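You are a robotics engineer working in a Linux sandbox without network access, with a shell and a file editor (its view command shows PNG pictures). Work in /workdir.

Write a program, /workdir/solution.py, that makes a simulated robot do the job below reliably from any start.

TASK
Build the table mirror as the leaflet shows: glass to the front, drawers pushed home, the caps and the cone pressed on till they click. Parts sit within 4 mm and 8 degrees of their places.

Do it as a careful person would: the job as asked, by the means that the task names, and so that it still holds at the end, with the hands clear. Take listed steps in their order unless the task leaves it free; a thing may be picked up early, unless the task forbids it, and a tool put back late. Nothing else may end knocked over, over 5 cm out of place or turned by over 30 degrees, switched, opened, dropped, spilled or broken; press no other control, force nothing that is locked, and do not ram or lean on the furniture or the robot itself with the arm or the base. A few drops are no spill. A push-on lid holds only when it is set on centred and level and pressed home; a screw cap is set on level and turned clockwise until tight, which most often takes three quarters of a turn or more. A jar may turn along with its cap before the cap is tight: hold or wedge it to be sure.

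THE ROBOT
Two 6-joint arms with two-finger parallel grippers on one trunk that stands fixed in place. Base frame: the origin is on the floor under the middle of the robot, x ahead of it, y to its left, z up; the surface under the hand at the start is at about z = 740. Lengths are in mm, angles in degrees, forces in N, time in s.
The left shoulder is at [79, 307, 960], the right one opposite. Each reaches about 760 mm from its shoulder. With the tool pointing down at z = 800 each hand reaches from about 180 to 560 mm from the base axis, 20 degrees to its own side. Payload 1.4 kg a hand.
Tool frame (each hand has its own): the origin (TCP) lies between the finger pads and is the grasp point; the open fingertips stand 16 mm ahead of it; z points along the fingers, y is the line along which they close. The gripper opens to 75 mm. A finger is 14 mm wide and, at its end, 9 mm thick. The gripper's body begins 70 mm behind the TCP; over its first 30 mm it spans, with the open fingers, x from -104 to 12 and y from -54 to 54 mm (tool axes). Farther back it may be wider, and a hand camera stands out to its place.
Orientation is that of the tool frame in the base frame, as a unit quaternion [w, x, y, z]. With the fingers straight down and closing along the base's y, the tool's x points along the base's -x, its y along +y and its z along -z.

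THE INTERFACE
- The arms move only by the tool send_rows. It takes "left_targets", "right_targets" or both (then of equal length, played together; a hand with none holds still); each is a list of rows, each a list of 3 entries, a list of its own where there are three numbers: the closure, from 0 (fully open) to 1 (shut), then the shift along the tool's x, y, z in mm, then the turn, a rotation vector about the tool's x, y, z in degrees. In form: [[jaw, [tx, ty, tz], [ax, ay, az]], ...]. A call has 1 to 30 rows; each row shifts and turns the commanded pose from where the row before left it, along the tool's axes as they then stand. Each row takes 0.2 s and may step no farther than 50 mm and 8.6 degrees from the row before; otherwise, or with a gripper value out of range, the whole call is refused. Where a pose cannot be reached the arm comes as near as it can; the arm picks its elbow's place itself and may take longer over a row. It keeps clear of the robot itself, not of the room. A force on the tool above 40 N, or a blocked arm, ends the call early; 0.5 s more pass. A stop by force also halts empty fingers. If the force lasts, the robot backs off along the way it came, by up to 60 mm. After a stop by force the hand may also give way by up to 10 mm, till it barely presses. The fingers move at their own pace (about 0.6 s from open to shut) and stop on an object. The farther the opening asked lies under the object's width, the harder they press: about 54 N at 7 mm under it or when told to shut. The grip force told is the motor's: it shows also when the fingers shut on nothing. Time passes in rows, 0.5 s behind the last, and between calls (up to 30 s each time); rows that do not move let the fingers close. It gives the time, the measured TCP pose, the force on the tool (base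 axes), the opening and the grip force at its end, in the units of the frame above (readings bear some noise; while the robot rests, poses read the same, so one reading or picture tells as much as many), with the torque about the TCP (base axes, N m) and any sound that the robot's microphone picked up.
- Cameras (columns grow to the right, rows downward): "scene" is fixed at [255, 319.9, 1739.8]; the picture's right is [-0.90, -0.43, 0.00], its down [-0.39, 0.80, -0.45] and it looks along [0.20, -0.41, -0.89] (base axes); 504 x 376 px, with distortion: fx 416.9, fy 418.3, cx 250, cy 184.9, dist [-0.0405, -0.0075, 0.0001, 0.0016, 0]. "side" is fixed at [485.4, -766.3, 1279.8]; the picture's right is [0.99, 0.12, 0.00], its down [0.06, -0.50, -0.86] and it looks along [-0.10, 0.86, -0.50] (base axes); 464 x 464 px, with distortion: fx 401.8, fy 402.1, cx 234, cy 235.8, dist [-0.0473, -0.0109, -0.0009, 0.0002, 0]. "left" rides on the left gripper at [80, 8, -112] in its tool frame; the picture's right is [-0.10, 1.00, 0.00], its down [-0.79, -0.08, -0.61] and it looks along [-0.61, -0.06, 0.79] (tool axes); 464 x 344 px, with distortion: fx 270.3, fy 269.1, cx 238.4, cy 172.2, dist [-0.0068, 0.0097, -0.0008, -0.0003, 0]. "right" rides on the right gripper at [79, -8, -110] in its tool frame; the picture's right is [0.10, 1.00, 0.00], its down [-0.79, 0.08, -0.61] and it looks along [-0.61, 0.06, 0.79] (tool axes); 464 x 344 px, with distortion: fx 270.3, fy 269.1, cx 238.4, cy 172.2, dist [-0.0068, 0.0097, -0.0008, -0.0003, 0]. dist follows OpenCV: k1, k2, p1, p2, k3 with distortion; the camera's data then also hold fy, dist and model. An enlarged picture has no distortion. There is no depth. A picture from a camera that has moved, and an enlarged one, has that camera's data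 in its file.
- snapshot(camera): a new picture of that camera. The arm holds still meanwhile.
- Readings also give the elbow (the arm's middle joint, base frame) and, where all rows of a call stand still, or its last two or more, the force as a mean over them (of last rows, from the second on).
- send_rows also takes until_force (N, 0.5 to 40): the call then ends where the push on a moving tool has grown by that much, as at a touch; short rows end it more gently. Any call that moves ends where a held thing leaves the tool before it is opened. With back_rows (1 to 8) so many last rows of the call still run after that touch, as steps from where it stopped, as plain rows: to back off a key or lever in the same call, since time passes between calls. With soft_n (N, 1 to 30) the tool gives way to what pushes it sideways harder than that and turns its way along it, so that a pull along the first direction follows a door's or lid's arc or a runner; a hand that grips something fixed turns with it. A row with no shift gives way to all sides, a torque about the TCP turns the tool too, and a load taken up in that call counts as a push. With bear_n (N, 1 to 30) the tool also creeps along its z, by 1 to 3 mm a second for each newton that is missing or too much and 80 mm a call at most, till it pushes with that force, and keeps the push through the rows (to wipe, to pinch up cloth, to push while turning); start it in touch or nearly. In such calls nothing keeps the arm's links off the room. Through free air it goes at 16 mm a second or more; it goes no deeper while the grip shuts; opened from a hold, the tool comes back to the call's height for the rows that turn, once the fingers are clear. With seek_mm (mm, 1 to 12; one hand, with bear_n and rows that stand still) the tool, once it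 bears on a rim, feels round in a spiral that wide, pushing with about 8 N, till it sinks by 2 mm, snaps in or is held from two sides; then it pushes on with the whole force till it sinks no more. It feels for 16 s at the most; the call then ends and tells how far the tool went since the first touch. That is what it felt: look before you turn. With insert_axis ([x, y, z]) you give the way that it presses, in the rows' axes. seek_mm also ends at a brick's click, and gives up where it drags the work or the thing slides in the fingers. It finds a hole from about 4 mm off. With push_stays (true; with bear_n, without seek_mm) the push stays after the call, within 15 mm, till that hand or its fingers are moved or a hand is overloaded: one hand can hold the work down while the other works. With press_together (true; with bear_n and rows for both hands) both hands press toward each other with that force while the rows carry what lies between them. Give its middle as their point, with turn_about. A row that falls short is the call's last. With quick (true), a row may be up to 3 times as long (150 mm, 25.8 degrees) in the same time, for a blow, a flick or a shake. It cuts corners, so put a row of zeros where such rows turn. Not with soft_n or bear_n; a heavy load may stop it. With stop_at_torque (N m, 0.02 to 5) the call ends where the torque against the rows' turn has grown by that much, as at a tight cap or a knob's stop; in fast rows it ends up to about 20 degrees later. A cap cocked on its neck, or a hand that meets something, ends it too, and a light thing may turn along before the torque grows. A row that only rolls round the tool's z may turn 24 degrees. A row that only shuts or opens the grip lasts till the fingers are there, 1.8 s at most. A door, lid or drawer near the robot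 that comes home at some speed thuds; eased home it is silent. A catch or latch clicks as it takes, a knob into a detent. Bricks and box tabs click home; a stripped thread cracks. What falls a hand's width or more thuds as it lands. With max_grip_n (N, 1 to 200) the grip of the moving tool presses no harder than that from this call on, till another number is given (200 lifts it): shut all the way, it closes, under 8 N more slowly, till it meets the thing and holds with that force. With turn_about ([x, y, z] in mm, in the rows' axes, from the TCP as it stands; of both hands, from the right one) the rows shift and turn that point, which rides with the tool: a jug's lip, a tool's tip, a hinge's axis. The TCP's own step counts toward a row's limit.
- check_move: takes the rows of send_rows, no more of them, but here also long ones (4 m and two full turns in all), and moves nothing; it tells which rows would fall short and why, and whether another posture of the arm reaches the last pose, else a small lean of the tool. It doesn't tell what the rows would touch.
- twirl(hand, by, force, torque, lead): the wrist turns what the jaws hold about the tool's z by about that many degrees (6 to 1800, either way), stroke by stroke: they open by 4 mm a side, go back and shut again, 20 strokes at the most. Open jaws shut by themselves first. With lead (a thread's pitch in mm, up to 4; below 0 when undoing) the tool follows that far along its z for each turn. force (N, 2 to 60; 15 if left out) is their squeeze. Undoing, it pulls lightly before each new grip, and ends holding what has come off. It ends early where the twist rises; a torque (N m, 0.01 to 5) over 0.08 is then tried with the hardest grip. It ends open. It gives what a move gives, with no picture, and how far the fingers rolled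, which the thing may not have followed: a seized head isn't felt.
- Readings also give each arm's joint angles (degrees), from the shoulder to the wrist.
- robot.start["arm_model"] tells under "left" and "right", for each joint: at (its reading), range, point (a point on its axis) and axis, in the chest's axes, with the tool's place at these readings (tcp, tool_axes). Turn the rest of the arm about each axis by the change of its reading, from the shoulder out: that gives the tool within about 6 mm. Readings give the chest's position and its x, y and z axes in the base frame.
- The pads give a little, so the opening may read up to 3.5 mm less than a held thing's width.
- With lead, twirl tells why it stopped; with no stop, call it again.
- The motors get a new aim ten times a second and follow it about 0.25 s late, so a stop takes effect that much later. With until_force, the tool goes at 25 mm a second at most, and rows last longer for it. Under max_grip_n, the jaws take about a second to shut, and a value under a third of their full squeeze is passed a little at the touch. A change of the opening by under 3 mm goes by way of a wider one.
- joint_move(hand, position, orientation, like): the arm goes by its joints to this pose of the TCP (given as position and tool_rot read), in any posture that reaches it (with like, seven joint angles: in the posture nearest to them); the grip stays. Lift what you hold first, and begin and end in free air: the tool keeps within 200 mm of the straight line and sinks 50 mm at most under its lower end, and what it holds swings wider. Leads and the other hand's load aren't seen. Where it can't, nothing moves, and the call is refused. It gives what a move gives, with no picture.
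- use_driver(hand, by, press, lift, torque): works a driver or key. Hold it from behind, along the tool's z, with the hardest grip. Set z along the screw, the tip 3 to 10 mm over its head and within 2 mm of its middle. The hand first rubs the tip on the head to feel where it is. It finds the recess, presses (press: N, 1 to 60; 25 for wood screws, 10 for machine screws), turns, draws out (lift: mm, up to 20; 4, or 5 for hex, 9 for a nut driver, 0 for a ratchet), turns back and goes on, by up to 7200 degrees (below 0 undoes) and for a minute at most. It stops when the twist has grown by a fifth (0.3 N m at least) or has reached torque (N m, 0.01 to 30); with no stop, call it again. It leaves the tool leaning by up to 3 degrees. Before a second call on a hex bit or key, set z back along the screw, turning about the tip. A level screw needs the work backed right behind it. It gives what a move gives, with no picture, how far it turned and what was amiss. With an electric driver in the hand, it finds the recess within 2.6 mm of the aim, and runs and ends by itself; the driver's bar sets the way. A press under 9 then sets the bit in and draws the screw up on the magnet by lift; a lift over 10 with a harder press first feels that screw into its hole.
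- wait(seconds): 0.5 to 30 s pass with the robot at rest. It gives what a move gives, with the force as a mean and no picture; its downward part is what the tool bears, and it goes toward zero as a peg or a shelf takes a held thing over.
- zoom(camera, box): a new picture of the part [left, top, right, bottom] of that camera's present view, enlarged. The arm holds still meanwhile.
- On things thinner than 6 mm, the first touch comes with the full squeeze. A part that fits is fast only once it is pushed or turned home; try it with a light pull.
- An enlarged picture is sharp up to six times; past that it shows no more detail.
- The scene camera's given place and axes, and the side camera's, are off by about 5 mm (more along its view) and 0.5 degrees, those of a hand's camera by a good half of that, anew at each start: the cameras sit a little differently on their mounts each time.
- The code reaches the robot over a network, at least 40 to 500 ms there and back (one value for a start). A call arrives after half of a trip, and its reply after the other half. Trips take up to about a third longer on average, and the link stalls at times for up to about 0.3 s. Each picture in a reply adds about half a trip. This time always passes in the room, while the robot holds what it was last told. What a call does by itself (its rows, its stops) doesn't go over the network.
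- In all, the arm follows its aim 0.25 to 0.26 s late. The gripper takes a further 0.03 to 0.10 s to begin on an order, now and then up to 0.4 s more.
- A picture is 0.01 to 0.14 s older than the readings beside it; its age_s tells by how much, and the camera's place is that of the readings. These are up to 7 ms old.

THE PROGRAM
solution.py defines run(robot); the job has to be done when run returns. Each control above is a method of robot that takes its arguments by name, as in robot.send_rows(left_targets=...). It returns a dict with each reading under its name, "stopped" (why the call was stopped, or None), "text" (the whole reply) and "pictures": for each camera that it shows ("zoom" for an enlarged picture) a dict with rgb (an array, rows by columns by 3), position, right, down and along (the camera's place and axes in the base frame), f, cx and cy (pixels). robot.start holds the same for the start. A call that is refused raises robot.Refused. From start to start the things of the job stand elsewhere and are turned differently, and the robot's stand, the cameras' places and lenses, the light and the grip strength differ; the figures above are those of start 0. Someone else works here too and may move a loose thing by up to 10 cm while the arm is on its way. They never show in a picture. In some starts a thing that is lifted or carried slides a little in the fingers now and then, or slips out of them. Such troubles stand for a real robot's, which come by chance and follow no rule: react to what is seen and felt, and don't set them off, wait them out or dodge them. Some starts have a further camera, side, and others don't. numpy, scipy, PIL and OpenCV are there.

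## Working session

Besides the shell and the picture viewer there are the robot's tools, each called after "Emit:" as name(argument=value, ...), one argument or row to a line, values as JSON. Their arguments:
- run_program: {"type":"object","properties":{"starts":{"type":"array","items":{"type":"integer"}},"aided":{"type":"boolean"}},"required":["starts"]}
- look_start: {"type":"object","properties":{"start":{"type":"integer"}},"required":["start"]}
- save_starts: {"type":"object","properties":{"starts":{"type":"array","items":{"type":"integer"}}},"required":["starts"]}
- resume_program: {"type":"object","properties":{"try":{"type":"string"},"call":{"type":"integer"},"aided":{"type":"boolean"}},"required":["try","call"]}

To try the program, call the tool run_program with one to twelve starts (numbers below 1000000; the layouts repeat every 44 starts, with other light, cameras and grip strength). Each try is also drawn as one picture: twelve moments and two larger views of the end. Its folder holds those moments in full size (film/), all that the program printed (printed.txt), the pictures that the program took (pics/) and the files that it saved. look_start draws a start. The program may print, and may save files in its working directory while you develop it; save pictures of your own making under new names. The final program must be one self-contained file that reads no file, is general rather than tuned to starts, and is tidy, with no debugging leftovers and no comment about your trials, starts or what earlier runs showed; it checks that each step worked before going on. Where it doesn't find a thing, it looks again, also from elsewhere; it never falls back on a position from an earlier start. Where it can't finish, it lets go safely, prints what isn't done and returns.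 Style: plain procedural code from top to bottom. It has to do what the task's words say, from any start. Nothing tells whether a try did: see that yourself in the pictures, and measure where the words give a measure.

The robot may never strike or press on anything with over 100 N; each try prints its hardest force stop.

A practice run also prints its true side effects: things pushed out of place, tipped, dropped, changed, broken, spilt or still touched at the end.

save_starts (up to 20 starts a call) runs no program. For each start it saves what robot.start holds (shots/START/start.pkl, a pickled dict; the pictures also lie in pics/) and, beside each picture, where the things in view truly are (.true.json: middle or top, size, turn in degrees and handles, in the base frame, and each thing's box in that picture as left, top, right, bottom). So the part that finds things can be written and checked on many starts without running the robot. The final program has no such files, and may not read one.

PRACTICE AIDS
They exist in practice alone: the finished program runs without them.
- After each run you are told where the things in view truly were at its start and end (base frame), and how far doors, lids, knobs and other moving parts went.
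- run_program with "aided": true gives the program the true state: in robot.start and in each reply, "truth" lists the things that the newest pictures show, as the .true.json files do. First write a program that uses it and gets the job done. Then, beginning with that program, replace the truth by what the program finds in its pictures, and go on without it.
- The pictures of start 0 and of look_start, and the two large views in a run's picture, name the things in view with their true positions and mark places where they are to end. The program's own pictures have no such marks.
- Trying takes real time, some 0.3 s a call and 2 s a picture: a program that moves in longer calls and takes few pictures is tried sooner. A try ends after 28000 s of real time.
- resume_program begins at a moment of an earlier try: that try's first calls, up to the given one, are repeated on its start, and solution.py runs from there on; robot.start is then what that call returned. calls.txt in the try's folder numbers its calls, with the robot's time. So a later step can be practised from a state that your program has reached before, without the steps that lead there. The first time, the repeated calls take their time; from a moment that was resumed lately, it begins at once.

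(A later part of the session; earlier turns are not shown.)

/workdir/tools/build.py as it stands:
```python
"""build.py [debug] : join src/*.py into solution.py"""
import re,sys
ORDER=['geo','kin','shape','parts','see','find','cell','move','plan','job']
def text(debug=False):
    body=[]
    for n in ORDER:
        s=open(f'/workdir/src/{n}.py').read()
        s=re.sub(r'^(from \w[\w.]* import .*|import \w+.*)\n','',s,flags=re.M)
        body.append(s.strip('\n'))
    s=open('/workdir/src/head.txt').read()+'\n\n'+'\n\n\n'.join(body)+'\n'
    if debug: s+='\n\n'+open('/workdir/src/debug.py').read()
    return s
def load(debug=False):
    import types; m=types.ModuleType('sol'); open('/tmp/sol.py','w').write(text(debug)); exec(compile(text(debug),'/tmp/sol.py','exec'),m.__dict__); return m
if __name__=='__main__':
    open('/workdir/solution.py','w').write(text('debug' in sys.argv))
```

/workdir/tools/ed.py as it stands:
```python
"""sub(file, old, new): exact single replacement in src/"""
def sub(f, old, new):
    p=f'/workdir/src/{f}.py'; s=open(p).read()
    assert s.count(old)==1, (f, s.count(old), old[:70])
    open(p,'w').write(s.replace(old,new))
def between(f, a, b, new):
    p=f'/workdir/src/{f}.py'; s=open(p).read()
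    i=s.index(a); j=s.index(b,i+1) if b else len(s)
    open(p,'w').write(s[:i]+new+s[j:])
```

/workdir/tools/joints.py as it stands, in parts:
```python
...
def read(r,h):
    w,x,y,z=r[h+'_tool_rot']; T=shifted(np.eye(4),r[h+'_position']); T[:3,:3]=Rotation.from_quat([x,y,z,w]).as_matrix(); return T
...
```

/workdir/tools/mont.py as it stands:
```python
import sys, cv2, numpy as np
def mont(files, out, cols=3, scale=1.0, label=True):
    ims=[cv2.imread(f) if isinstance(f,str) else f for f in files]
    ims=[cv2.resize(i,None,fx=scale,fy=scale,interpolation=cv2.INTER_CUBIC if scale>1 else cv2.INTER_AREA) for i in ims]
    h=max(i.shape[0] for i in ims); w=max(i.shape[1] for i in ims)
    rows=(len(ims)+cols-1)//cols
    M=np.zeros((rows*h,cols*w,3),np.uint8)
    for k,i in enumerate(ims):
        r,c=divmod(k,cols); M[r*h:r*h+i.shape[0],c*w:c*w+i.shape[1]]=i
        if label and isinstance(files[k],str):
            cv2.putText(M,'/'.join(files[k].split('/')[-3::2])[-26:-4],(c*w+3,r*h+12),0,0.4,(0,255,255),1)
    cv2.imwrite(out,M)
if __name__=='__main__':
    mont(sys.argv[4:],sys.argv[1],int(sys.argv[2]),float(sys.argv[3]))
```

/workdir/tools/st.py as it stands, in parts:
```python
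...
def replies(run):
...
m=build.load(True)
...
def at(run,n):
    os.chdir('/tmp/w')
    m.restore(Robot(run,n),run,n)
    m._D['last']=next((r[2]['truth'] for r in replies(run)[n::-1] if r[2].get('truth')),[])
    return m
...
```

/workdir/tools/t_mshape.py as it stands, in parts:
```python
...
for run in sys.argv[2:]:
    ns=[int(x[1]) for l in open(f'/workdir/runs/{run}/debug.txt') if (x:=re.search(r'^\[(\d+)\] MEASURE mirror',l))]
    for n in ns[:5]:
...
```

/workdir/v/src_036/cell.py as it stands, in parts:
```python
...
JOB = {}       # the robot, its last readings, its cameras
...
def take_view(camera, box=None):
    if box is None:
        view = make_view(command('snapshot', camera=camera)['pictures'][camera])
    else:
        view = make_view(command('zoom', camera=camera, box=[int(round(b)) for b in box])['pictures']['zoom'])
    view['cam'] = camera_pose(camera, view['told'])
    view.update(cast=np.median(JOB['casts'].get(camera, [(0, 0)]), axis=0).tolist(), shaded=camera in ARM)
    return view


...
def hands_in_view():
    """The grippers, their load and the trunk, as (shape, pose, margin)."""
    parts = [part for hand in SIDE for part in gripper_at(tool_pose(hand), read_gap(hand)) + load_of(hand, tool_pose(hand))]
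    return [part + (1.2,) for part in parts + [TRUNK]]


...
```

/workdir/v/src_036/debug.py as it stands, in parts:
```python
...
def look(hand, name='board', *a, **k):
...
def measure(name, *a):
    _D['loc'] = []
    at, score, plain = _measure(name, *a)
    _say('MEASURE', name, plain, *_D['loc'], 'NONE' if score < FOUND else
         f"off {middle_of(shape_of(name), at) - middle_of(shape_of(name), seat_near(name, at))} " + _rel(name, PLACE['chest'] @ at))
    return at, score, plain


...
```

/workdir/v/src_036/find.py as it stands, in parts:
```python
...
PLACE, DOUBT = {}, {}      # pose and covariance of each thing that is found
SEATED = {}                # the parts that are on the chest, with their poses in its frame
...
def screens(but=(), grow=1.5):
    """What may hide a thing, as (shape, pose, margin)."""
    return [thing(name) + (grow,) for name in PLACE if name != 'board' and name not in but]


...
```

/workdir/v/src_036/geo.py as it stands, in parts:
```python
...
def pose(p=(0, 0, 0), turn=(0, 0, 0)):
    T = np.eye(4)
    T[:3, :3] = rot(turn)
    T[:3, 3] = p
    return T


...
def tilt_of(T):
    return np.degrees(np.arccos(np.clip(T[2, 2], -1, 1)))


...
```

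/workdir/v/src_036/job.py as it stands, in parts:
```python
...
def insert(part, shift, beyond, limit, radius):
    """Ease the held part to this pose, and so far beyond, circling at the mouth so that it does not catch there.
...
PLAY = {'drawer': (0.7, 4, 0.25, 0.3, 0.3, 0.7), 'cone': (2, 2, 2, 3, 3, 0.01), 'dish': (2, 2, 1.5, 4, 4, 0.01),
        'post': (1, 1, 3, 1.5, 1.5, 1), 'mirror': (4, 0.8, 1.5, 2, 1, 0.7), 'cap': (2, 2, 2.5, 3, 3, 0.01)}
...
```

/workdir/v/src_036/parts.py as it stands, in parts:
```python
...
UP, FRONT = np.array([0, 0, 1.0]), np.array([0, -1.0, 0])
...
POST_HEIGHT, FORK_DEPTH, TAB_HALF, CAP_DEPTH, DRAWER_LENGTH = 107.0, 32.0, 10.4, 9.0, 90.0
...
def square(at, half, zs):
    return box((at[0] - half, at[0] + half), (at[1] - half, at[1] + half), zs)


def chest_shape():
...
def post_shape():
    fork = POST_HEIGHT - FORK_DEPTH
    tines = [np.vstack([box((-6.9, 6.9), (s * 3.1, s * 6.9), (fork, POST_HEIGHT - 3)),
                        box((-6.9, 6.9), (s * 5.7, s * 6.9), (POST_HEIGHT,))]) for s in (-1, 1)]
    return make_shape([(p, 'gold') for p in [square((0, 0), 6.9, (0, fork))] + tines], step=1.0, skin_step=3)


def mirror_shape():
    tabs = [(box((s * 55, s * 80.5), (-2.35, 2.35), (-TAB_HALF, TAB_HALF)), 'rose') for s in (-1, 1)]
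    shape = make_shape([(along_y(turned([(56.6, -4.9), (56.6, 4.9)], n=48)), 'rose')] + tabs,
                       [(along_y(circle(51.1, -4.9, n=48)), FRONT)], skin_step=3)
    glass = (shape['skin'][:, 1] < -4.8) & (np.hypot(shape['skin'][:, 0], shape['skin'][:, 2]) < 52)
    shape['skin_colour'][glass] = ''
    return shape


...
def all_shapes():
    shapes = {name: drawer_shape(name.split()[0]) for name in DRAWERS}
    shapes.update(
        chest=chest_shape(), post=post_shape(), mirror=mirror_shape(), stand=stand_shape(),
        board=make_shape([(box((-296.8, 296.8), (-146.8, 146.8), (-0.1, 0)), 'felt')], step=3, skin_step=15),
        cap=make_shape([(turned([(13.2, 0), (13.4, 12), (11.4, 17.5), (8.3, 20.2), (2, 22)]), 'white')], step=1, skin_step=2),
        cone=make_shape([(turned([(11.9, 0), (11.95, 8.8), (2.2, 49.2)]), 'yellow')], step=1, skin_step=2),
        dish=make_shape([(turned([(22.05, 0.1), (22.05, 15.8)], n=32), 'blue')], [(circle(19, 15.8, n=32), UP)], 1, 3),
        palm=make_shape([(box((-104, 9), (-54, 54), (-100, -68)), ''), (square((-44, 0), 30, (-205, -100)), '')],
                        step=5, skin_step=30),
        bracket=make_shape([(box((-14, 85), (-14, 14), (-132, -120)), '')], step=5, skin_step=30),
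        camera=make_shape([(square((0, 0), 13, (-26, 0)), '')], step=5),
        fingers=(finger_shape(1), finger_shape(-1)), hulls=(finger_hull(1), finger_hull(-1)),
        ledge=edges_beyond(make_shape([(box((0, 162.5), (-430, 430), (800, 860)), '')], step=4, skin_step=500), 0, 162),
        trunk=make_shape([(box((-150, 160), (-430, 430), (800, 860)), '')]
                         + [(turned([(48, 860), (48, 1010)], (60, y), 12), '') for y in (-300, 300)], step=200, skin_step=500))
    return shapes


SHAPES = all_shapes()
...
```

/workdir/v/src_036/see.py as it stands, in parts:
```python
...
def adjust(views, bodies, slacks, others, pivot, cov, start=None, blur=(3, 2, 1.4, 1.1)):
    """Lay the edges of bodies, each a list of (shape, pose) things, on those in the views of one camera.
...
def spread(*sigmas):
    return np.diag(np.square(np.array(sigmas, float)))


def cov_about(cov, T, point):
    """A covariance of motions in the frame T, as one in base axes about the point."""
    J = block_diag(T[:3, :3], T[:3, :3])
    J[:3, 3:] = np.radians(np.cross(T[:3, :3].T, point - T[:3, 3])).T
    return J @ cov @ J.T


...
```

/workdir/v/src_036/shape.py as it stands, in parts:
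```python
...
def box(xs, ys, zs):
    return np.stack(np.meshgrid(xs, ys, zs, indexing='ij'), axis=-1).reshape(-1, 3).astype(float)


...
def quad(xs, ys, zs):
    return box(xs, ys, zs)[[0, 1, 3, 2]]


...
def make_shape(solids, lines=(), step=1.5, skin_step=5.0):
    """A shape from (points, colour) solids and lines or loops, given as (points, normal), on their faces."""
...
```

View /workdir/v/m.png

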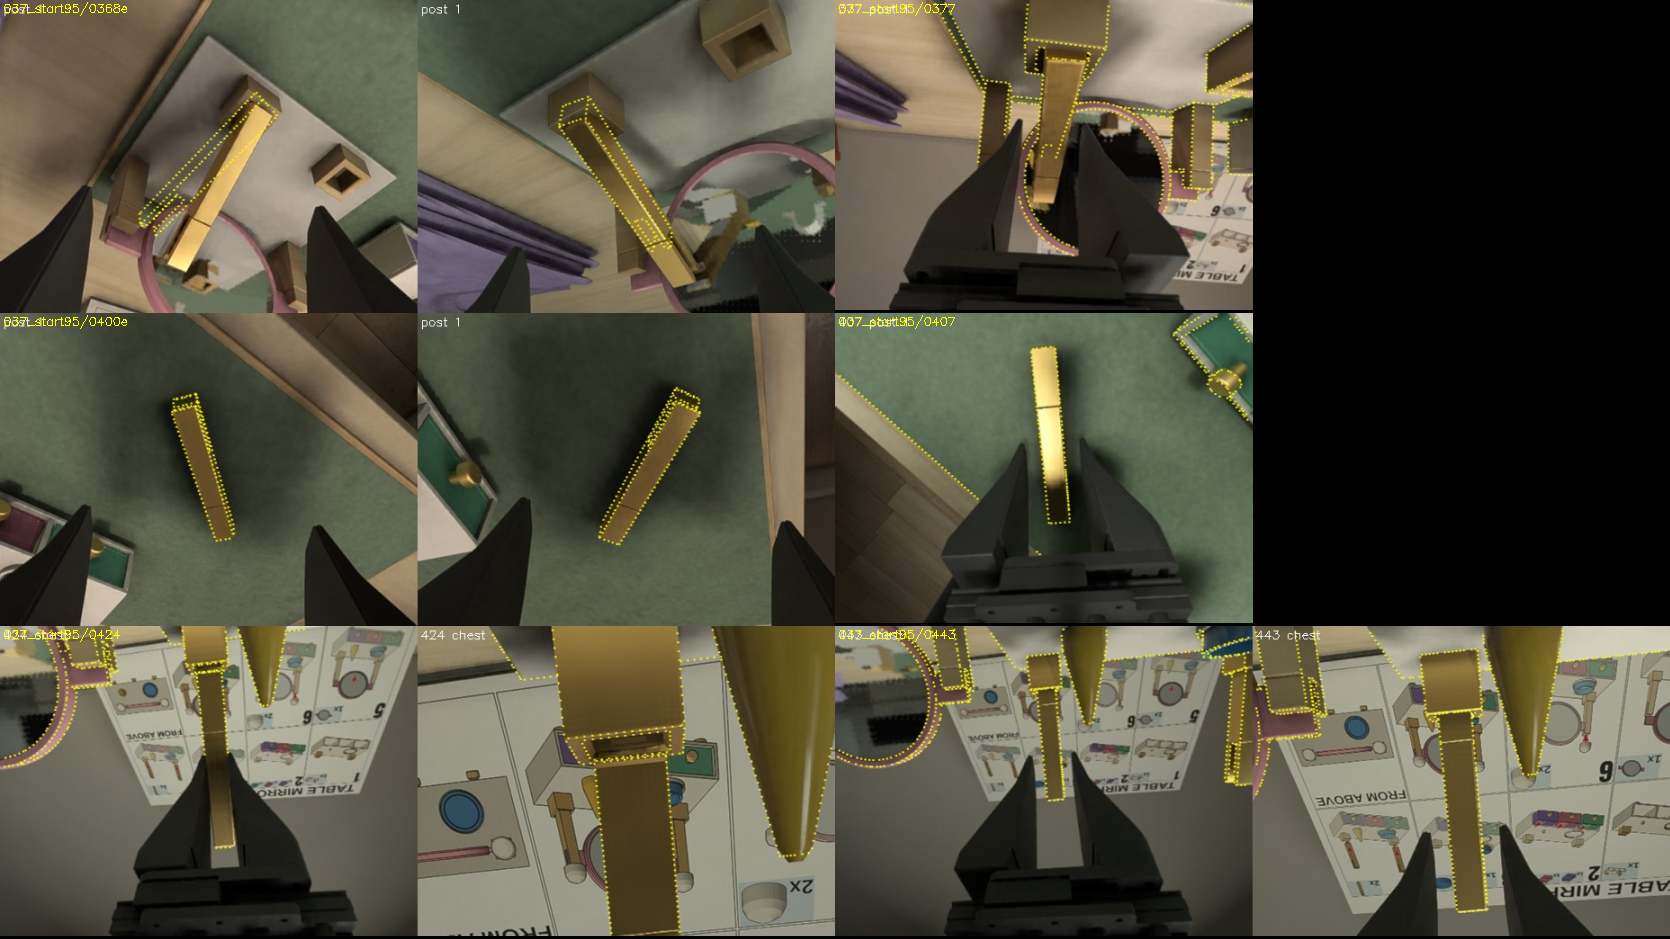

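```bash
cd /workdir; cat src/see.py
```

```text
from shape import *
from scipy.linalg import block_diag


# ---------------------------------------------------------------- pictures and outline matching

def make_view(pic):
    """A picture without distortion, as a view."""
    rgb = np.ascontiguousarray(pic['rgb'])
    K = np.array([[pic['f'], 0, pic['cx']], [0, pic.get('fy', pic['f']), pic['cy']], [0, 0, 1.0]])
    if pic.get('dist') is not None:
        maps = cv2.initUndistortRectifyMap(K, np.array(pic['dist'], float), None, K, rgb.shape[1::-1], cv2.CV_32F)
        rgb = cv2.remap(rgb, *maps, cv2.INTER_LINEAR, borderMode=cv2.BORDER_REPLICATE)
    u, _, vt = np.linalg.svd(np.c_[pic['right'], pic['down'], pic['along']])
    told = shifted(np.eye(4), pic['position'])
    told[:3, :3] = u @ vt
    return view_of(rgb, K, told)


def view_of(rgb, K, told):
    """A picture with its camera and its gradients."""
    tone = cv2.GaussianBlur(np.log(rgb.astype(np.float32) + 25), (0, 0), 0.8)
    tone = 2.0 * tone - tone.mean(axis=2, keepdims=True)
    gx, gy = (cv2.Sobel(tone, cv2.CV_32F, *d, scale=1 / 8) for d in ((1, 0), (0, 1)))
    floor = max(0.006, 2.5 * float(np.median(np.sqrt((gx * gx + gy * gy).mean(axis=2)))))
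    return {'rgb': rgb, 'K': K, 'told': told, 'cam': told, 'gx': gx, 'gy': gy, 'floor': floor, 'cast': (0, 0),
            'size': np.array(rgb.shape[1::-1])}


def project(view, pts):
    c = apply(inv(view['cam']), pts)
    depth = np.maximum(c[..., 2], 1.0)
    return c[..., :2] / depth[..., None] * np.diag(view['K'])[:2] + view['K'][:2, 2], depth


def at_height(view, uv, z):
    """Where the rays through the pixels meet a level plane."""
    rays = np.c_[(uv - view['K'][:2, 2]) / np.diag(view['K'])[:2], np.ones(len(uv))] @ view['cam'][:3, :3].T
    eye = view['cam'][:3, 3]
    return eye + rays * ((z - eye[2]) / np.minimum(rays[:, 2], -0.05))[:, None]


def in_picture(view, uv, border=3):
    return ((uv >= border) & (uv <= view['size'] - 1 - border)).all(axis=-1)


def unhidden(view, pts, own, others):
    eye = view['cam'][:3, 3]
    keep = np.arange(len(pts))
    for (shape, T), grow in [(o, -0.25) for o in own] + [(o[:2], o[2]) for o in others]:
        keep = keep[~hidden_by(shape, T, eye, pts[keep], grow)]
    return keep


def outline(view, things, others=(), spacing=4.0, border=3):
    """Points on the edges of (shape, pose) things that the view shows: place, direction, weight, thing."""
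    parts = []
    for k, (shape, T) in enumerate(things):
        sight = unit(apply(inv(T), view['cam'][:3, 3]) - shape['edge'])
        a, b = np.sum(sight * shape['n1'], axis=1), np.sum(sight * shape['n2'], axis=1)
        rim = a * b < 0
        i = np.flatnonzero(rim | (shape['sharp'] & (np.minimum(a, b) > 0.1)))
        pts, way = apply(T, shape['edge'][i]), shape['way'][i] @ T[:3, :3].T
        uv, depth = project(view, pts)
        span = np.linalg.norm(project(view, pts + way)[0] - uv, axis=1) * shape['length'][i]
        span[~in_picture(view, uv, border) | (depth < 20)] = 0
        chosen = np.diff(np.cumsum(np.minimum(span / spacing, 1)) // 1, prepend=0) > 0
        weight = np.where(rim[i], 1.0, 0.5) * np.clip(span / spacing, 1, 3)
        parts.append(np.c_[pts, way, weight, np.full(len(i), k)][chosen])
    rows = np.vstack(parts)
    rows = rows[unhidden(view, rows[:, :3], things, others)]
    return rows[:, :3], rows[:, 3:6], rows[:, 6], rows[:, 7].astype(int)


def edge_normals(view, pts, way):
    uv = project(view, pts)[0]
    t = unit(project(view, pts + 0.1 * way)[0] - uv)
    return uv, np.c_[-t[:, 1], t[:, 0]]


def edge_strength(view, gx, gy, nx, ny):
    """How clearly there is an edge across the normal, and the raw gradient."""
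    across = np.sqrt(np.mean((gx * nx + gy * ny) ** 2, axis=-1))
    along = np.sqrt(np.mean((gy * nx - gx * ny) ** 2, axis=-1))
    g = np.maximum(across - 1.5 * along, 0)
    return g / (g + 2 * view['floor']), across


def edges_near(view, uv, normal, reach):
    """Offsets (px) and strengths of the edges met along each normal."""
    steps = np.arange(-reach - 1, reach + 2, dtype=np.float32)
    side = np.c_[normal[:, 1], -normal[:, 0]]
    gx = gy = 0
    for s in (-1.5, 0, 1.5):
        at = ((uv + s * side)[:, None] + steps[None, :, None] * normal[:, None]).astype(np.float32)
        gx = gx + cv2.remap(view['gx'], at, None, cv2.INTER_LINEAR) / 3
        gy = gy + cv2.remap(view['gy'], at, None, cv2.INTER_LINEAR) / 3
    strength, g = edge_strength(view, gx, gy, normal[:, 0, None, None], normal[:, 1, None, None])
    a, b, c = g[:, :-2], g[:, 1:-1], g[:, 2:]
    peak = (b > a) & (b >= c) & (strength[:, 1:-1] > 0.2)
    offset = steps[1:-1] + np.where(peak, 0.5 * (a - c) / np.minimum(a - 2 * b + c, -1e-9), 0)
    return offset, np.where(peak, strength[:, 1:-1], 0)


def best_edges(offset, strength, expected, sigma):
    like = strength ** 2 * np.exp(-0.5 * ((offset - expected[:, None]) / sigma[:, None]) ** 2)
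    i, j = np.arange(len(like)), like.argmax(axis=1)
    return offset[i, j], strength[i, j], like[i, j]


def pixel_slopes(view, pts, normal, pivot):
    """Pixels along the normals for each mm of shift and each degree of turn about the pivot."""
    R = view['cam'][:3, :3]
    c = (pts - view['cam'][:3, 3]) @ R
    n = normal * np.diag(view['K'])[:2]
    d = (np.c_[n, -np.sum(n * c[:, :2], axis=1) / c[:, 2]] / c[:, 2:]) @ R.T
    return np.c_[d, np.radians(np.cross(pts - pivot, d))]


def motion(x, pivot):
    return pose(pivot + x[:3], x[3:]) @ pose(-pivot)


def as_vector(M, pivot):
    return np.r_[apply(M, pivot) - pivot, rotvec(M)]


def adjust(views, bodies, slacks, others, pivot, cov, start=None, blur=(3, 2, 1.4, 1.1)):
    """Lay the edges of bodies, each a list of (shape, pose) things, on those in the views of one camera.

    The bodies share one motion about the pivot (covariance cov: the camera's error), and each has one of
    its own about its middle (covariances slacks); start holds first guesses of these motions.
    Gives the motions and their covariances, and each thing's amount of edges in view and matched share.
    """
    prior = block_diag(*[np.linalg.inv(c) for c in [cov] + list(slacks)])
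    pivots = np.array([pivot] + [middle_of(*body[0]) for body in bodies])
    body_of = np.repeat(np.arange(len(bodies)), [len(body) for body in bodies]) + 1
    moves = list(start or [np.eye(4)] * len(pivots))
    info, share, amount = prior, np.zeros(len(body_of)), np.zeros(len(body_of))
    for sigma in blur:
        now = [thing for body, M in zip(bodies, moves[1:]) for thing in moved(moves[0] @ M, body)]
        centres = np.array([apply(M, p) for M, p in zip(moves, pivots)])
        rows = []
        for view in views:
            pts, way, weight, owner = outline(view, now, others)
            if len(pts):
                uv, normal = edge_normals(view, pts, way)
                J = np.zeros((len(pts), len(pivots), 6))
                J[:, 0] = pixel_slopes(view, pts, normal, centres[0])
                J[np.arange(len(pts)), body_of[owner]] = pixel_slopes(
                    view, pts, normal, apply(moves[0], centres[body_of[owner]]))
                noise = np.hypot(0.9, 0.25 * view['K'][0, 0] / project(view, pts)[1])
                rows.append((J.reshape(len(pts), -1), weight, owner, noise)
                            + edges_near(view, uv, normal, int(3 * sigma * noise.max()) + 3))
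        if not rows:
            break
        widest = max(row[4].shape[1] for row in rows)
        rows = [row[:4] + tuple(np.pad(a, ((0, 0), (0, widest - a.shape[1]))) for a in row[4:]) for row in rows]
        J, weight, owner, noise, offset, strength = (np.concatenate(x) for x in zip(*rows))
        x0 = np.concatenate([as_vector(M, p) for M, p in zip(moves, pivots)])
        x = np.zeros(len(x0))
        for _ in range(4):
            found, clear, like = best_edges(offset, strength, J @ x, sigma * noise)
            w = 0.25 * weight * like / noise ** 2
            info = prior + J.T @ (w[:, None] * J)
            x = np.linalg.solve(info, J.T @ (w * found) - prior @ x0)
        moves = [motion(d, p) @ M for d, p, M in zip(x.reshape(-1, 6), centres, moves)]
        fits = np.minimum(clear / 0.5, 1) * np.exp(-0.5 * ((found - J @ x) / (1.3 * noise)) ** 2)
        amount = np.bincount(owner, weight, len(body_of))
        share = np.bincount(owner, weight * fits, len(body_of)) / np.maximum(amount, 1e-6)
    full = np.linalg.inv(info)
    return {'moves': moves, 'covs': [full[i:i + 6, i:i + 6] for i in range(0, len(full), 6)],
            'share': share, 'amount': amount}


def spread(*sigmas):
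    return np.diag(np.square(np.array(sigmas, float)))


def cov_about(cov, T, point):
    """A covariance of motions in the frame T, as one in base axes about the point."""
    J = block_diag(T[:3, :3], T[:3, :3])
    J[:3, 3:] = np.radians(np.cross(T[:3, :3].T, point - T[:3, 3])).T
    return J @ cov @ J.T


EXACT = spread(*[0.001] * 6)


# ---------------------------------------------------------------- coarse search by edges and colours

# log(red / green), log(blue / green) and their spreads
COLOURS = {'white': (0.03, -0.05, 0.05, 0.06), 'felt': (-0.11, -0.16, 0.06, 0.07), 'gold': (0.21, -0.52, 0.12, 0.2),
           'yellow': (0.16, -0.72, 0.11, 0.2), 'blue': (-0.52, 0.28, 0.22, 0.14), 'green': (-0.5, -0.18, 0.16, 0.11),
           'pink': (0.52, 0.14, 0.2, 0.13), 'purple': (0.19, 0.46, 0.12, 0.22), 'rose': (0.3, 0.05, 0.12, 0.08),
           'wood': (0.18, -0.28, 0.08, 0.1), 'black': (0.0, 0.0, 0.12, 0.16)}
DIRECTIONS = 8
LAYER = {name: DIRECTIONS + i for i, name in enumerate(COLOURS)}


def chroma(rgb):
    """log(red / green), log(blue / green) and the light; in the dark the cameras overstate the first two."""
    tone = np.log(cv2.GaussianBlur(rgb.astype(np.float32), (0, 0), 0.7) + 4)
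    light = tone.max(axis=2)
    boost = 1 + 0.45 * np.clip(4.3 - light, 0, 1.3)
    return (tone[..., 0] - tone[..., 1]) / boost, (tone[..., 2] - tone[..., 1]) / boost, light


def colour_map(view, name):
    if 'chroma' not in view:
        view['chroma'] = chroma(view['rgb'])
    a, b, light = view['chroma']
    a0, b0, sa, sb = COLOURS[name]

    def likeness(strength):
        da, db = (a - view['cast'][0]) / strength - a0, (b - view['cast'][1]) / strength - b0
        return np.exp(-((da / sa) ** 2 + (db / sb) ** 2) ** 2 / 6)

    like = likeness(1)
    if name == 'blue':     # it pales where it shines
        like = np.maximum(like, likeness(0.32) * (light > 4.6))
    if name == 'black':
        return np.maximum(like * np.clip((4.6 - light) / 0.4, 0, 1), light < 3.3).astype(np.float32)
    dark = (4.1 if name == 'white' else 3.5) - 0.6 * view.get('shaded', False)
    glare = 0.0 if name == 'felt' else 0.5 * (view['rgb'].min(axis=2) > 232)
    return np.maximum(like * np.clip((light - dark) / 0.4, 0, 1), glare).astype(np.float32)


def score_layers(view, soft, masked):
    """Edge strength by direction and likeness to each colour, softened; a rim and the mask say nothing."""
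    if 'layers' not in view:
        xx, xy, yy = ((a * b).mean(axis=2) for a, b in ((view['gx'],) * 2, (view['gx'], view['gy']), (view['gy'],) * 2))
        edges = []
        for a in np.arange(DIRECTIONS) * np.pi / DIRECTIONS:
            c, s = float(np.cos(a)), float(np.sin(a))
            across = np.maximum(xx * c * c + 2 * xy * c * s + yy * s * s, 0)
            g = np.maximum(np.sqrt(across) - 1.5 * np.sqrt(np.maximum(xx + yy - across, 0)), 0)
            edges.append(g * g / (g * g + 4 * view['floor'] ** 2))
        view['layers'] = {0: edges + [colour_map(view, name) for name in COLOURS]}
    if (soft, masked) not in view['layers']:
        disc = cv2.getStructuringElement(cv2.MORPH_ELLIPSE, (2 * int(soft * 0.7) + 1,) * 2)
        layers = [cv2.GaussianBlur(cv2.dilate(m, disc) if i < DIRECTIONS else m, (0, 0), 0.6 * soft)
                  for i, m in enumerate(view['layers'][0])]
        layers = np.pad(np.array(layers, np.float32), ((0, 0), (1, 1), (1, 1)), constant_values=0.3)
        if masked and 'mask' in view:
            layers[:, 1:-1, 1:-1][:, view['mask']] = 0.3
        view['layers'][soft, masked] = layers
    return view['layers'][soft, masked]


def skin_points(view, things, others, count, border=2):
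    """Up to count points on each thing's visible skin, with their colours' layers and their things."""
    rows = []
    for k, (shape, T) in enumerate(things):
        sight = unit(apply(inv(T), view['cam'][:3, 3]) - shape['skin'])
        pts = apply(T, shape['skin'])
        uv, depth = project(view, pts)
        facing = np.sum(sight * shape['skin_normal'], axis=1) > 0.2
        i = np.flatnonzero(facing & in_picture(view, uv, border) & (depth > 20))
        i = i[np.isin(shape['skin_colour'][i], list(LAYER))]
        for colour in np.unique(shape['skin_colour'][i]):
            j = i[shape['skin_colour'][i] == colour]
            j = j[::int(np.sqrt(len(i) * len(j)) / count) + 1]
            rows.append(np.c_[pts[j], np.full(len(j), LAYER[colour]), np.full(len(j), k)])
    rows = np.vstack(rows + [np.zeros((0, 5))])
    rows = rows[unhidden(view, rows[:, :3], things, others)]
    return rows[:, :3], rows[:, 3].astype(int), rows[:, 4].astype(int)


def search(view, things, others, pivot, cov, tries=3000, masked=True, keep=3):
    """The best few (score, motion) for the things, drawn at random with covariance cov.

    They are then improved step by step; with keep 0 the best draw is given as it is.
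    """
    rng = np.random.default_rng(1)
    root = np.linalg.cholesky(cov)
    pts, way, weight, _ = outline(view, things, others, 6.0, -30)
    skin, colour, _ = skin_points(view, things, others, 60, -30)
    if len(pts) < 6:
        return []
    thin, lean = slice(None, None, len(pts) // 260 + 1), slice(None, None, len(skin) // 140 + 1)
    pts, way, weight, skin, colour = pts[thin], way[thin], weight[thin], skin[lean], colour[lean]
    normal = edge_normals(view, pts, way)[1]
    layer = np.r_[np.round(np.arctan2(normal[:, 1], normal[:, 0]) / np.pi * DIRECTIONS).astype(int) % DIRECTIONS, colour]
    slopes = pixel_slopes(view, pts, normal, pivot) @ root
    sight = slopes.T @ slopes / len(pts)
    weight = np.r_[0.6 * weight / weight.sum(), np.full(len(skin), 0.4 / max(len(skin), 1))].astype(np.float32)
    pts = (np.vstack([pts, skin]) - pivot).astype(np.float32)
    back, (width, height), K = inv(view['cam']), view['size'], view['K'].astype(np.float32)

    def scores(z, soft):
        layers = score_layers(view, soft, masked)
        x = z @ root.T
        R = (back[:3, :3] @ Rotation.from_rotvec(np.radians(x[:, 3:])).as_matrix()).astype(np.float32)
        c = R @ pts.T + apply(back, pivot + x[:, :3]).astype(np.float32)[:, :, None]
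        depth = np.maximum(c[:, 2], 1)
        u = np.clip(c[:, 0] / depth * K[0, 0] + K[0, 2] + 1.5, 0, width + 1).astype(np.int32)
        v = np.clip(c[:, 1] / depth * K[1, 1] + K[1, 2] + 1.5, 0, height + 1).astype(np.int32)
        return layers[layer, v, u] @ weight - 0.003 * np.sum(z * z, axis=1)

    scatter = np.sqrt(np.trace(sight))
    soft = 6.0 if scatter > 16 else 3.0 if scatter > 5 else 1.5
    z = np.vstack([np.zeros((1, 6)), 1.2 * rng.standard_normal((tries, 6))])
    first = scores(z, soft)
    if not keep:
        return [(first.max(), motion(root @ z[first.argmax()], pivot))]
    z = z[np.argsort(-first)[:max(3, tries // 150)]]
    while soft >= 1.5:
        step = np.linalg.cholesky(np.linalg.inv(4 * np.eye(6) + sight / (0.6 * soft) ** 2))
        for shrink in (1.0, 1.0, 0.6, 0.35):
            trial = z[:, None] + shrink * rng.standard_normal((len(z), 30, 6)) @ step.T
            trial[:, 0] = z
            s = scores(trial.reshape(-1, 6), soft).reshape(len(z), -1)
            z, best = trial[np.arange(len(z)), s.argmax(axis=1)], s.max(axis=1)
        order = np.argsort(-best)[:max(3, len(z) * 2 // 3)]
        z, best, soft = z[order], best[order], soft / 2
    chosen = []
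    for i in range(len(z)):
        if all((z[i] - z[j]) @ sight @ (z[i] - z[j]) > 4 for j in chosen):
            chosen.append(i)
    return [(best[i], motion(root @ z[i], pivot)) for i in chosen[:keep]]


def colour_share(view, things, others):
    """How much of the things' visible skin has the colours that it should have."""
    pts, layer, _ = skin_points(view, things, others, 150)
    if len(pts) < 5:
        return 0.0
    u, v = np.round(project(view, pts)[0]).astype(int).T
    like = score_layers(view, 1.5, False)[layer, v + 1, u + 1]
    return float(np.average(like, weights=np.bincount(layer)[layer] ** -0.7))


def locate(views, body, others, cov, tries=1500, masked=True):
    """Search for a body round its supposed pose, first in the last view: its motion and how well it fits."""
    pivot = middle_of(*body[0])
    best = {'move': np.eye(4), 'cov': cov, 'share': 0.0, 'amount': 0.0, 'colour': 0.0, 'score': 0.0}
    for _, M in search(views[-1], body, others, pivot, cov, tries, masked):
        fit = adjust(views, [body], [cov], others, pivot, EXACT, [np.eye(4), M], (2, 1.4, 1.1))
        colour = colour_share(views[-1], moved(fit['moves'][1], body), others)
        share = fit['share'] @ fit['amount'] / max(fit['amount'].sum(), 1)
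        score = share * (0.3 + 0.7 * colour)
        if score > best['score']:
            best = {'move': fit['moves'][1], 'cov': fit['covs'][1], 'share': share, 'amount': fit['amount'].sum(),
                    'colour': colour, 'score': score}
    return best
```

```bash
cd /workdir; cat src/shape.py; cat tools/st.py
```

```text
from geo import *
from scipy.spatial import ConvexHull


# ---------------------------------------------------------------- shapes made of convex solids

def box(xs, ys, zs):
    return np.stack(np.meshgrid(xs, ys, zs, indexing='ij'), axis=-1).reshape(-1, 3).astype(float)


def circle(r, z, at=(0, 0), n=24):
    a = np.arange(n) * 2 * np.pi / n
    r = r * 2 / (1 + np.cos(np.pi / n))
    return np.c_[at[0] + r * np.cos(a), at[1] + r * np.sin(a), np.full(n, float(z))]


def turned(profile, at=(0, 0), n=24):
    return np.vstack([circle(r, z, at, n) for r, z in profile])


def along_y(pts, height=0.0):
    """Lay a shape that was turned about z along y."""
    return np.c_[pts[:, 0], pts[:, 2], pts[:, 1] + height]


def quad(xs, ys, zs):
    return box(xs, ys, zs)[[0, 1, 3, 2]]


def hull_of(pts):
    """Faces (as planes), edges (ends and both face normals) and triangles of a convex solid."""
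    hull = ConvexHull(pts)
    edges = []
    for i, tri in enumerate(hull.simplices):
        for k, j in enumerate(hull.neighbors[i]):
            if j > i and hull.equations[i, :3] @ hull.equations[j, :3] < 0.99999:
                a, b = np.delete(tri, k)
                edges.append((pts[a], pts[b], hull.equations[i, :3], hull.equations[j, :3]))
    return np.unique(hull.equations.round(6), axis=0), edges, hull


def depth_in(shape, pts):
    """Distance of points from each solid of a shape, below 0 inside (a lower bound outside)."""
    planes = shape['planes']
    return np.maximum.reduceat(pts @ planes[:, :3].T + planes[:, 3], shape['first'], axis=1)


def make_shape(solids, lines=(), step=1.5, skin_step=5.0):
    """A shape from (points, colour) solids and lines or loops, given as (points, normal), on their faces."""
    hulls = [hull_of(np.asarray(p, float)) for p, _ in solids]
    shape = {'planes': np.vstack([h[0] for h in hulls]),
             'first': np.cumsum([0] + [len(h[0]) for h in hulls[:-1]]),
             'solids': [p for p, _ in solids], 'corners': np.vstack([p for p, _ in solids]), 'feet': 0.0}
    colours = shape['colours'] = np.array([c for _, c in solids])
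    edges = [e + (k,) for k, h in enumerate(hulls) for e in h[1]]
    for pts, normal in lines:
        normals = np.broadcast_to(normal, pts.shape)
        edges += [(a, b, n, n, -1) for a, b, n in zip(pts, np.roll(pts, -1, axis=0), normals)][len(pts) == 2:]
    rows = []
    for a, b, n1, n2, owner in edges:
        length = np.linalg.norm(b - a)
        n = max(1, round(length / step))
        rows += [np.r_[a + (b - a) * (i + 0.5) / n, (b - a) / length, n1, n2, owner, length / n] for i in range(n)]
    rows = np.array(rows)
    probes = np.vstack([shape['corners'], rows[rows[:, 12] >= 0, :3]])
    shape['probes'] = probes[np.unique(np.round(probes / 5), axis=0, return_index=True)[1]]
    p, n1, n2, owner = rows[:, :3], rows[:, 6:9], rows[:, 9:12], rows[:, 12].astype(int)
    sharp = (np.sum(n1 * n2, axis=1) < 0.8) | (owner < 0)
    alike = colours[owner][:, None] == colours[None, :]
    covered = [((depth_in(shape, p + 0.2 * d) < 0) & alike).any(axis=1) for d in (n1 - n2, n2 - n1, n1 + n2)]
    seam = sharp & (owner >= 0) & (covered[0] | covered[1]) & ~covered[2]
    shape.update(edge=p[~seam], way=rows[~seam, 3:6], n1=n1[~seam], n2=n2[~seam], sharp=sharp[~seam],
                 length=rows[~seam, 13])
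    rng = np.random.default_rng(0)
    skin = []
    for (pts, colour), (_, _, hull) in zip(solids, hulls):
        tri = np.asarray(pts, float)[hull.simplices]
        area = np.linalg.norm(np.cross(tri[:, 1] - tri[:, 0], tri[:, 2] - tri[:, 0]), axis=1) / 2
        n = int(area.sum() / skin_step ** 2) + 1
        pick = np.searchsorted(np.cumsum(area), (np.arange(n) + 0.5) / n * area.sum())
        mix = rng.dirichlet((1, 1, 1), n)
        skin.append((np.einsum('nk,nkd->nd', mix, tri[pick]), hull.equations[pick, :3], np.full(n, colour)))
    p, normal, colour = (np.concatenate(x) for x in zip(*skin))
    outside = depth_in(shape, p + 0.2 * normal).min(axis=1) > 0
    shape.update(skin=p[outside], skin_normal=normal[outside], skin_colour=colour[outside])
    shape['middle'] = (shape['corners'].min(axis=0) + shape['corners'].max(axis=0)) / 2
    shape['half'] = np.ptp(shape['corners'], axis=0) / 2
    shape['radius'] = np.linalg.norm(shape['corners'] - shape['middle'], axis=1).max()
    return shape


def edges_beyond(shape, axis, limit):
    """The shape with only those of its edges that lie beyond a limit."""
    keep = shape['edge'][:, axis] > limit
    return dict(shape, **{key: shape[key][keep] for key in ('edge', 'way', 'n1', 'n2', 'sharp', 'length')})


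def middle_of(shape, T):
    return apply(T, shape['middle'])


def moved(M, things):
    return [(shape, M @ T) for shape, T in things]


def hidden_by(shape, T, eye, pts, grow):
    """Which points the shape at pose T, grown by some mm, hides from the eye."""
    back = inv(T)
    eye = apply(back, eye)
    rays = apply(back, pts) - eye
    to_middle = shape['middle'] - eye
    reach = np.clip(rays @ to_middle / np.sum(rays * rays, axis=1), 0, 1)
    near = np.linalg.norm(rays * reach[:, None] - to_middle, axis=1) < shape['radius'] + abs(grow)
    out = np.zeros(len(pts), bool)
    if near.any():
        planes = shape['planes']
        slope = rays[near] @ planes[:, :3].T
        slope[np.abs(slope) < 1e-9] = 1e-9
        t = (grow - planes[:, :3] @ eye - planes[:, 3]) / slope
        enter = np.maximum.reduceat(np.where(slope < 0, t, 0), shape['first'], axis=1)
        leave = np.minimum.reduceat(np.where(slope > 0, t, 1), shape['first'], axis=1)
        out[near] = (np.maximum(enter, 0) < np.minimum(leave, 1)).any(axis=1)
    return out


def distance_to(shape, T, pts, far=40.0):
    """Least distance of the points from the shape at pose T, up to far."""
    local = apply(inv(T), pts)
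    local = local[(np.abs(local - shape['middle']) < shape['half'] + far).all(axis=1)]
    return min(far, depth_in(shape, local).min()) if len(local) else far


def distance_between(a, b, far=40.0):
    """Distance between two (shape, pose) things, up to far; below 0 where they overlap."""
    if np.linalg.norm(middle_of(*a) - middle_of(*b)) > a[0]['radius'] + b[0]['radius'] + far:
        return far
    return min(distance_to(*one, apply(other[1], other[0]['probes']), far) for one, other in ((a, b), (b, a)))
"""at(run, n): module with the state of a run after call n, whose robot replays the recorded replies"""
import sys,os,pickle; sys.path.insert(0,'/workdir/tools')
os.environ['REPLAY']='1'
import build, numpy as np, cv2
from mont import mont
_R={}
def replies(run):
    if run not in _R:
        out=[]
        with open(f'/workdir/runs/{run}/replies.pkl','rb') as f:
            out.append((None,None,pickle.load(f)))
            try:
                while True: out.append(pickle.load(f))
            except EOFError: pass
        _R[run]=out
    return _R[run]
class Robot:
    class Refused(Exception): pass
    def __init__(s,run,n):
        s.R=replies(run); s.n=n
        s.start=next(r[2] for r in s.R[n::-1] if 'left_position' in r[2])
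    def __getattr__(s,control):
        def f(**kw):
            s.n+=1; c,k,r=s.R[s.n]
            assert c==control,(s.n,c,control)
            return dict(r,pictures={c:dict(p,rgb=cv2.imdecode(p['rgb'],1)) for c,p in r.get('pictures',{}).items()})
        return f
os.makedirs('/tmp/w',exist_ok=True)
m=build.load(True)
m._say=lambda *a:print(*a)
def at(run,n):
    os.chdir('/tmp/w')
    m.restore(Robot(run,n),run,n)
    m._D['last']=next((r[2]['truth'] for r in replies(run)[n::-1] if r[2].get('truth')),[])
    return m
def draw(view,things,others=(),scale=2,col=(0,255,255),sp=6,r=10):
    im=cv2.resize(view['rgb'][...,::-1],None,fx=scale,fy=scale,interpolation=cv2.INTER_CUBIC).copy()
    if things:
        for p in m.project(view,m.outline(view,things,others,spacing=sp)[0])[0]:
            q=(p+0.5)*scale-0.5
            cv2.circle(im,(int(q[0]*16),int(q[1]*16)),r,col,-1,cv2.LINE_AA,4)
    return im
def show(hand,scale=2,sp=7,r=14,out='/workdir/v/a.png',which=None,extra=()):
    T=m.tool_pose(hand)
    th=[m.thing(n) for n in m.PLACE]+m.load_of(hand,T)+list(extra); ot=[p+(1.0,) for p in m.gripper_at(T,m.read_gap(hand))]
    vs=m.JOB['views'] if which is None else [m.JOB['views'][which]]
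    ims=[draw(v,th,ot,scale,sp=sp,r=r) for v in vs]
    h=min(len(i) for i in ims)
    cv2.imwrite(out,np.hstack([i[:h] for i in ims]))
```

```bash
cd /workdir; grep -l "post . has left" runs/*/debug.txt | while read f; do d=$(dirname $f); echo $d $(ls $d/replies.pkl 2>/dev/null | wc -l) $(grep -c "TAKE post" $f) $(tail -1 $d/printed.txt); done; echo; grep -h "has left the fingers" runs/02[1-7]*/printed.txt runs/03[3-7]*/printed.txt | sort | uniq -c; ls -d runs/02[1-7]* runs/03[3-7]* | wc -l
```

```text
runs/032_start88 1 3 The mirror is built.
runs/032_start89 1 1 Not done: mirror, post 1, post 2, cap 1, cap 2
runs/032_start94 1 1 Not done: mirror, post 1, post 2, cap 1, cap 2
runs/035_start28 1 3 The mirror is built.
runs/037_start95 1 6 Not done: mirror, cap 1, cap 2

      1 Trouble: the cap 1 has left the fingers
      1 Trouble: the chest has left the fingers
      2 Trouble: the cone has left the fingers
      2 Trouble: the dish has left the fingers
      2 Trouble: the green drawer has left the fingers
      2 Trouble: the pink drawer has left the fingers
      2 Trouble: the post 1 has left the fingers
      3 Trouble: the purple drawer has left the fingers
69
```

```bash
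cd /workdir; python3 - <<'E'
import sys; sys.path.insert(0,'tools')
from ed import *
sub('parts',"""def mirror_shape():""",'''def fork_shape():
    """A post with only those edges that tell its ends and its sides apart: the slot, and the seams at the tines' feet."""
    fork = POST_HEIGHT - FORK_DEPTH
    lines = [(box((-5.5, 5.5), (s * 6.9,), (fork,)), s * -FRONT) for s in (-1, 1)]
    lines += [(quad((s * 6.9,), (-3.1, 3.1), (fork, POST_HEIGHT - 3))[[k, k - 1]], (s, 0, 0)) for s in (-1, 1) for k in (0, 1, 3)]
    shape = make_shape([(square((0, 0), 6.9, (0, POST_HEIGHT)), 'gold')], lines, step=0.5)
    return edges_where(shape, (shape['n1'] == shape['n2']).all(axis=1))


def mirror_shape():''')
sub('parts',"chest=chest_shape(), post=post_shape(), mirror","chest=chest_shape(), post=post_shape(), fork=fork_shape(), mirror")
between('shape',"def edges_beyond","def middle_of",'''def edges_where(shape, keep):
    """The shape with only some of its edges."""
    return dict(shape, **{key: shape[key][keep] for key in ('edge', 'way', 'n1', 'n2', 'sharp', 'length')})


def edges_beyond(shape, axis, limit):
    return edges_where(shape, shape['edge'][:, axis] > limit)


''')
E
cat > tools/t_fork.py <<'E'
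import sys,re; sys.path.insert(0,'/workdir/tools')
from st import *
def merits(views,name):
    T0=m.PLACE[name]; others=m.hands_in_view()+m.screens([name],-0.3)
    out=[]
    for flip in (np.eye(4), m.pose((0,0,m.POST_HEIGHT),(0,180,0))):
        for roll in (0,90):
            T=T0@flip@m.pose(turn=(0,0,roll))
            fit=m.adjust(views,[[(m.SHAPES['fork'],T)]],[m.cov_about(m.spread(0.3,0.3,1,0.2,0.2,1),T,T[:3,3])],others,T[:3,3],m.EXACT,blur=(2,1.1))
            out.append((fit['amount'][0],fit['share'][0]))
    return out
m._say=lambda *a:None
for run in sys.argv[1:]:
    L=open(f'/workdir/runs/{run}/debug.txt').read().split('\n')
    for i,l in enumerate(L):
        g=re.match(r'\[(\d+)\] LOOK (.) (post \d) found',l); h=re.match(r'\[(\d+)\] MEASURE (post \d)',l)
        if not (g or h): continue
        n=int((g or h).group(1)); R=replies(run)
        k=n
        while R[k][0] in('snapshot','zoom') : 
            k-=1
            if R[k+1][0]=='snapshot': break
        hand=R[k+1][1]['camera']
        if hand not in ('left','right'): continue
        at(run,k); name=g.group(3) if g else h.group(2)
        try:
            if g: m.look(hand,name,m.PLACE[name][None,:3,3] if n-k==2 else (),n-k==2)
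            else:
                m.look(hand,'chest',m.PLACE[name][None,:3,3],True)
                a,sc,_=m.measure(name,m.SEATED[name],m.spread(*m.PLAY['post'])); m.PLACE[name]=m.PLACE['chest']@a
        except Exception as e: print(run,n,'ERR',repr(e)[:60]); continue
        r=merits(m.JOB['views'],name)
        print(run,n,'take' if g else 'seat',name,f"t{m.tilt_of(m.PLACE[name]):.0f}",'  '.join(f'{a:4.0f}x{s:.2f}={a*(s-0.4):5.1f}' for a,s in r))
E
OMP_NUM_THREADS=1 timeout 500 python3 tools/t_fork.py 037_start95 035_start28 032_start88 037_start88 037_start89 2>&1 | tail -80
```

```text
037_start95 284 take post 2 t0   44x0.83= 19.1     8x0.89=  4.0    16x0.00= -6.2     7x0.00= -2.8
037_start95 297 take post 2 t0    8x0.76=  2.9    47x0.07=-15.4     8x0.00= -3.0    14x0.00= -5.6
037_start95 299 take post 2 t0    2x0.35= -0.1    15x0.02= -5.7     2x0.00= -0.8     6x0.00= -2.4
037_start95 323 seat post 2 t1    6x0.63=  1.4    35x0.10=-10.4     6x0.00= -2.2    12x0.01= -4.9
037_start95 327 take post 1 t1    8x0.83=  3.5    44x0.09=-13.5     8x0.00= -3.0    16x0.00= -6.6
037_start95 329 take post 1 t1    2x0.57=  0.4    16x0.07= -5.5     2x0.00= -1.0     6x0.00= -2.2
037_start95 372 take post 1 t75   20x0.00= -7.8     8x0.00= -3.0    42x0.01=-16.3    10x0.00= -3.8
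037_start95 375 take post 1 t75   20x0.01= -7.7     7x0.07= -2.3    42x0.01=-16.8     9x0.00= -3.6
037_start95 377 take post 1 t75    6x0.03= -2.0     2x0.00= -1.0    14x0.00= -5.6     3x0.00= -1.2
037_start95 405 take post 1 t89    7x0.00= -2.8    38x0.01=-15.1     8x0.89=  3.9    29x0.14= -7.7
037_start95 407 take post 1 t89    2x0.00= -0.8    13x0.00= -5.2     2x0.99=  1.5    16x0.14= -4.2
037_start95 443 seat post 1 t1    4x0.00= -1.8    30x0.00=-12.0     6x0.90=  2.8    14x0.18= -3.2
035_start28 317 take post 1 t2   44x0.80= 17.6     8x0.79=  3.1    15x0.00= -6.0     8x0.00= -3.0
035_start28 319 take post 1 t2   14x0.62=  3.2     2x0.76=  0.9     5x0.00= -2.0     2x0.02= -0.8
035_start28 343 take post 2 t3    8x0.52=  0.9    47x0.04=-16.9     8x0.00= -3.0    16x0.00= -6.1
035_start28 345 take post 2 t3    2x0.16= -0.6    16x0.01= -6.0     2x0.00= -1.0     7x0.00= -2.8
035_start28 376 seat post 2 t0    6x0.95=  3.3    35x0.11=-10.3     6x0.00= -2.2    12x0.00= -5.0
035_start28 380 take post 1 t0   42x0.75= 14.8     8x0.66=  2.1    15x0.00= -6.0     6x0.06= -2.2
035_start28 382 take post 1 t0   15x0.73=  5.0     2x0.51=  0.3     5x0.03= -1.9     2x0.07= -0.7
035_start28 406 seat post 1 t0   35x0.82= 14.7     6x0.64=  1.6    10x0.01= -4.1     6x0.02= -2.3
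035_start28 553 seat post 1 t0    0x0.00= -0.0     0x0.00= -0.0     7x0.30= -0.7     5x0.00= -2.0
035_start28 553 seat post 2 t0    0x0.00= -0.0     0x0.00= -0.0     2x0.00= -0.6     5x0.00= -2.0
032_start88 281 take post 1 t2   43x0.85= 19.2     8x0.72=  2.6    18x0.01= -7.0     7x0.00= -2.8
032_start88 283 take post 1 t2   16x0.66=  4.2     2x0.57=  0.4     2x0.24= -0.4     0x0.00= -0.2
032_start88 306 take post 2 t0   42x0.79= 16.4     8x0.81=  3.3    16x0.00= -6.4     8x0.00= -3.0
032_start88 308 take post 2 t0   16x0.85=  7.2     2x0.69=  0.7     6x0.00= -2.2     2x0.00= -0.8
032_start88 337 seat post 2 t1   36x0.84= 15.8     6x0.78=  2.4    10x0.00= -4.0     6x0.01= -2.4
032_start88 341 take post 1 t0    8x0.82=  3.4    43x0.09=-13.3     3x0.36= -0.1     2x0.18= -0.6
032_start88 343 take post 1 t0    2x0.62=  0.6    16x0.05= -5.6     0x0.00= -0.0     0x0.00= -0.0
032_start88 367 seat post 1 t1    6x0.96=  3.7    35x0.10=-10.6     6x0.02= -2.3    10x0.00= -4.2
032_start88 482 seat post 1 t0    6x0.85=  2.9    11x0.19= -2.3     7x0.27= -0.9     7x0.01= -2.8
032_start88 482 seat post 2 t0    8x0.71=  2.5     8x0.24= -1.2     8x0.42=  0.2     6x0.09= -2.0
032_start88 513 seat post 1 t0    0x0.00= -0.0     0x0.00= -0.0     8x0.06= -2.6     8x0.02= -3.0
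032_start88 513 seat post 2 t0    0x0.00= -0.0     0x0.00= -0.0     7x0.17= -1.6     6x0.00= -2.4
037_start88 310 take post 1 t0   44x0.93= 23.3     8x0.96=  4.4     8x0.06= -2.9     5x0.00= -2.0
037_start88 312 take post 1 t0   16x0.87=  7.5     2x0.96=  1.4     0x0.00= -0.0     1x0.00= -0.4
037_start88 338 seat post 1 t1   36x0.82= 15.0     6x0.68=  1.8    10x0.02= -4.0     6x0.01= -2.3
037_start88 342 take post 2 t1   44x0.82= 18.7     8x0.83=  3.5    18x0.03= -6.4     8x0.00= -3.0
037_start88 344 take post 2 t1   16x0.74=  5.5     2x0.59=  0.5     6x0.00= -2.4     2x0.00= -1.0
037_start88 369 seat post 2 t0   35x0.83= 15.2     6x0.78=  2.5    10x0.04= -3.4     6x0.09= -1.9
037_start88 474 seat post 1 t0    1x0.72=  0.3     6x0.01= -2.2     2x0.00= -1.0     6x0.00= -2.2
037_start88 474 seat post 2 t0    6x0.75=  2.3    12x0.09= -3.5     5x0.21= -1.0     6x0.18= -1.3
037_start89 346 take post 1 t1   44x0.80= 17.6     8x0.79=  3.2    10x0.05= -3.7     6x0.00= -2.6
037_start89 348 take post 1 t0   16x0.62=  3.4     2x0.69=  0.7     4x0.47=  0.3     2x0.01= -0.6
037_start89 384 seat post 1 t0   36x0.80= 14.3     6x0.63=  1.5    10x0.00= -4.0     6x0.03= -2.2
037_start89 388 take post 2 t1   43x0.82= 18.1     8x0.77=  3.0    18x0.01= -6.9     8x0.01= -2.9
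037_start89 390 take post 2 t2   16x0.81=  6.4     2x0.67=  0.7     6x0.00= -2.4     2x0.00= -0.8
037_start89 419 seat post 2 t1   36x0.78= 13.5     6x0.67=  1.8    10x0.00= -4.0     6x0.01= -2.4
037_start89 532 seat post 1 t0    6x0.70=  1.8    12x0.12= -3.3     6x0.15= -1.6     6x0.04= -2.3
037_start89 532 seat post 2 t0    2x0.85=  0.7     6x0.01= -2.2     2x0.00= -1.0     6x0.00= -2.2
```

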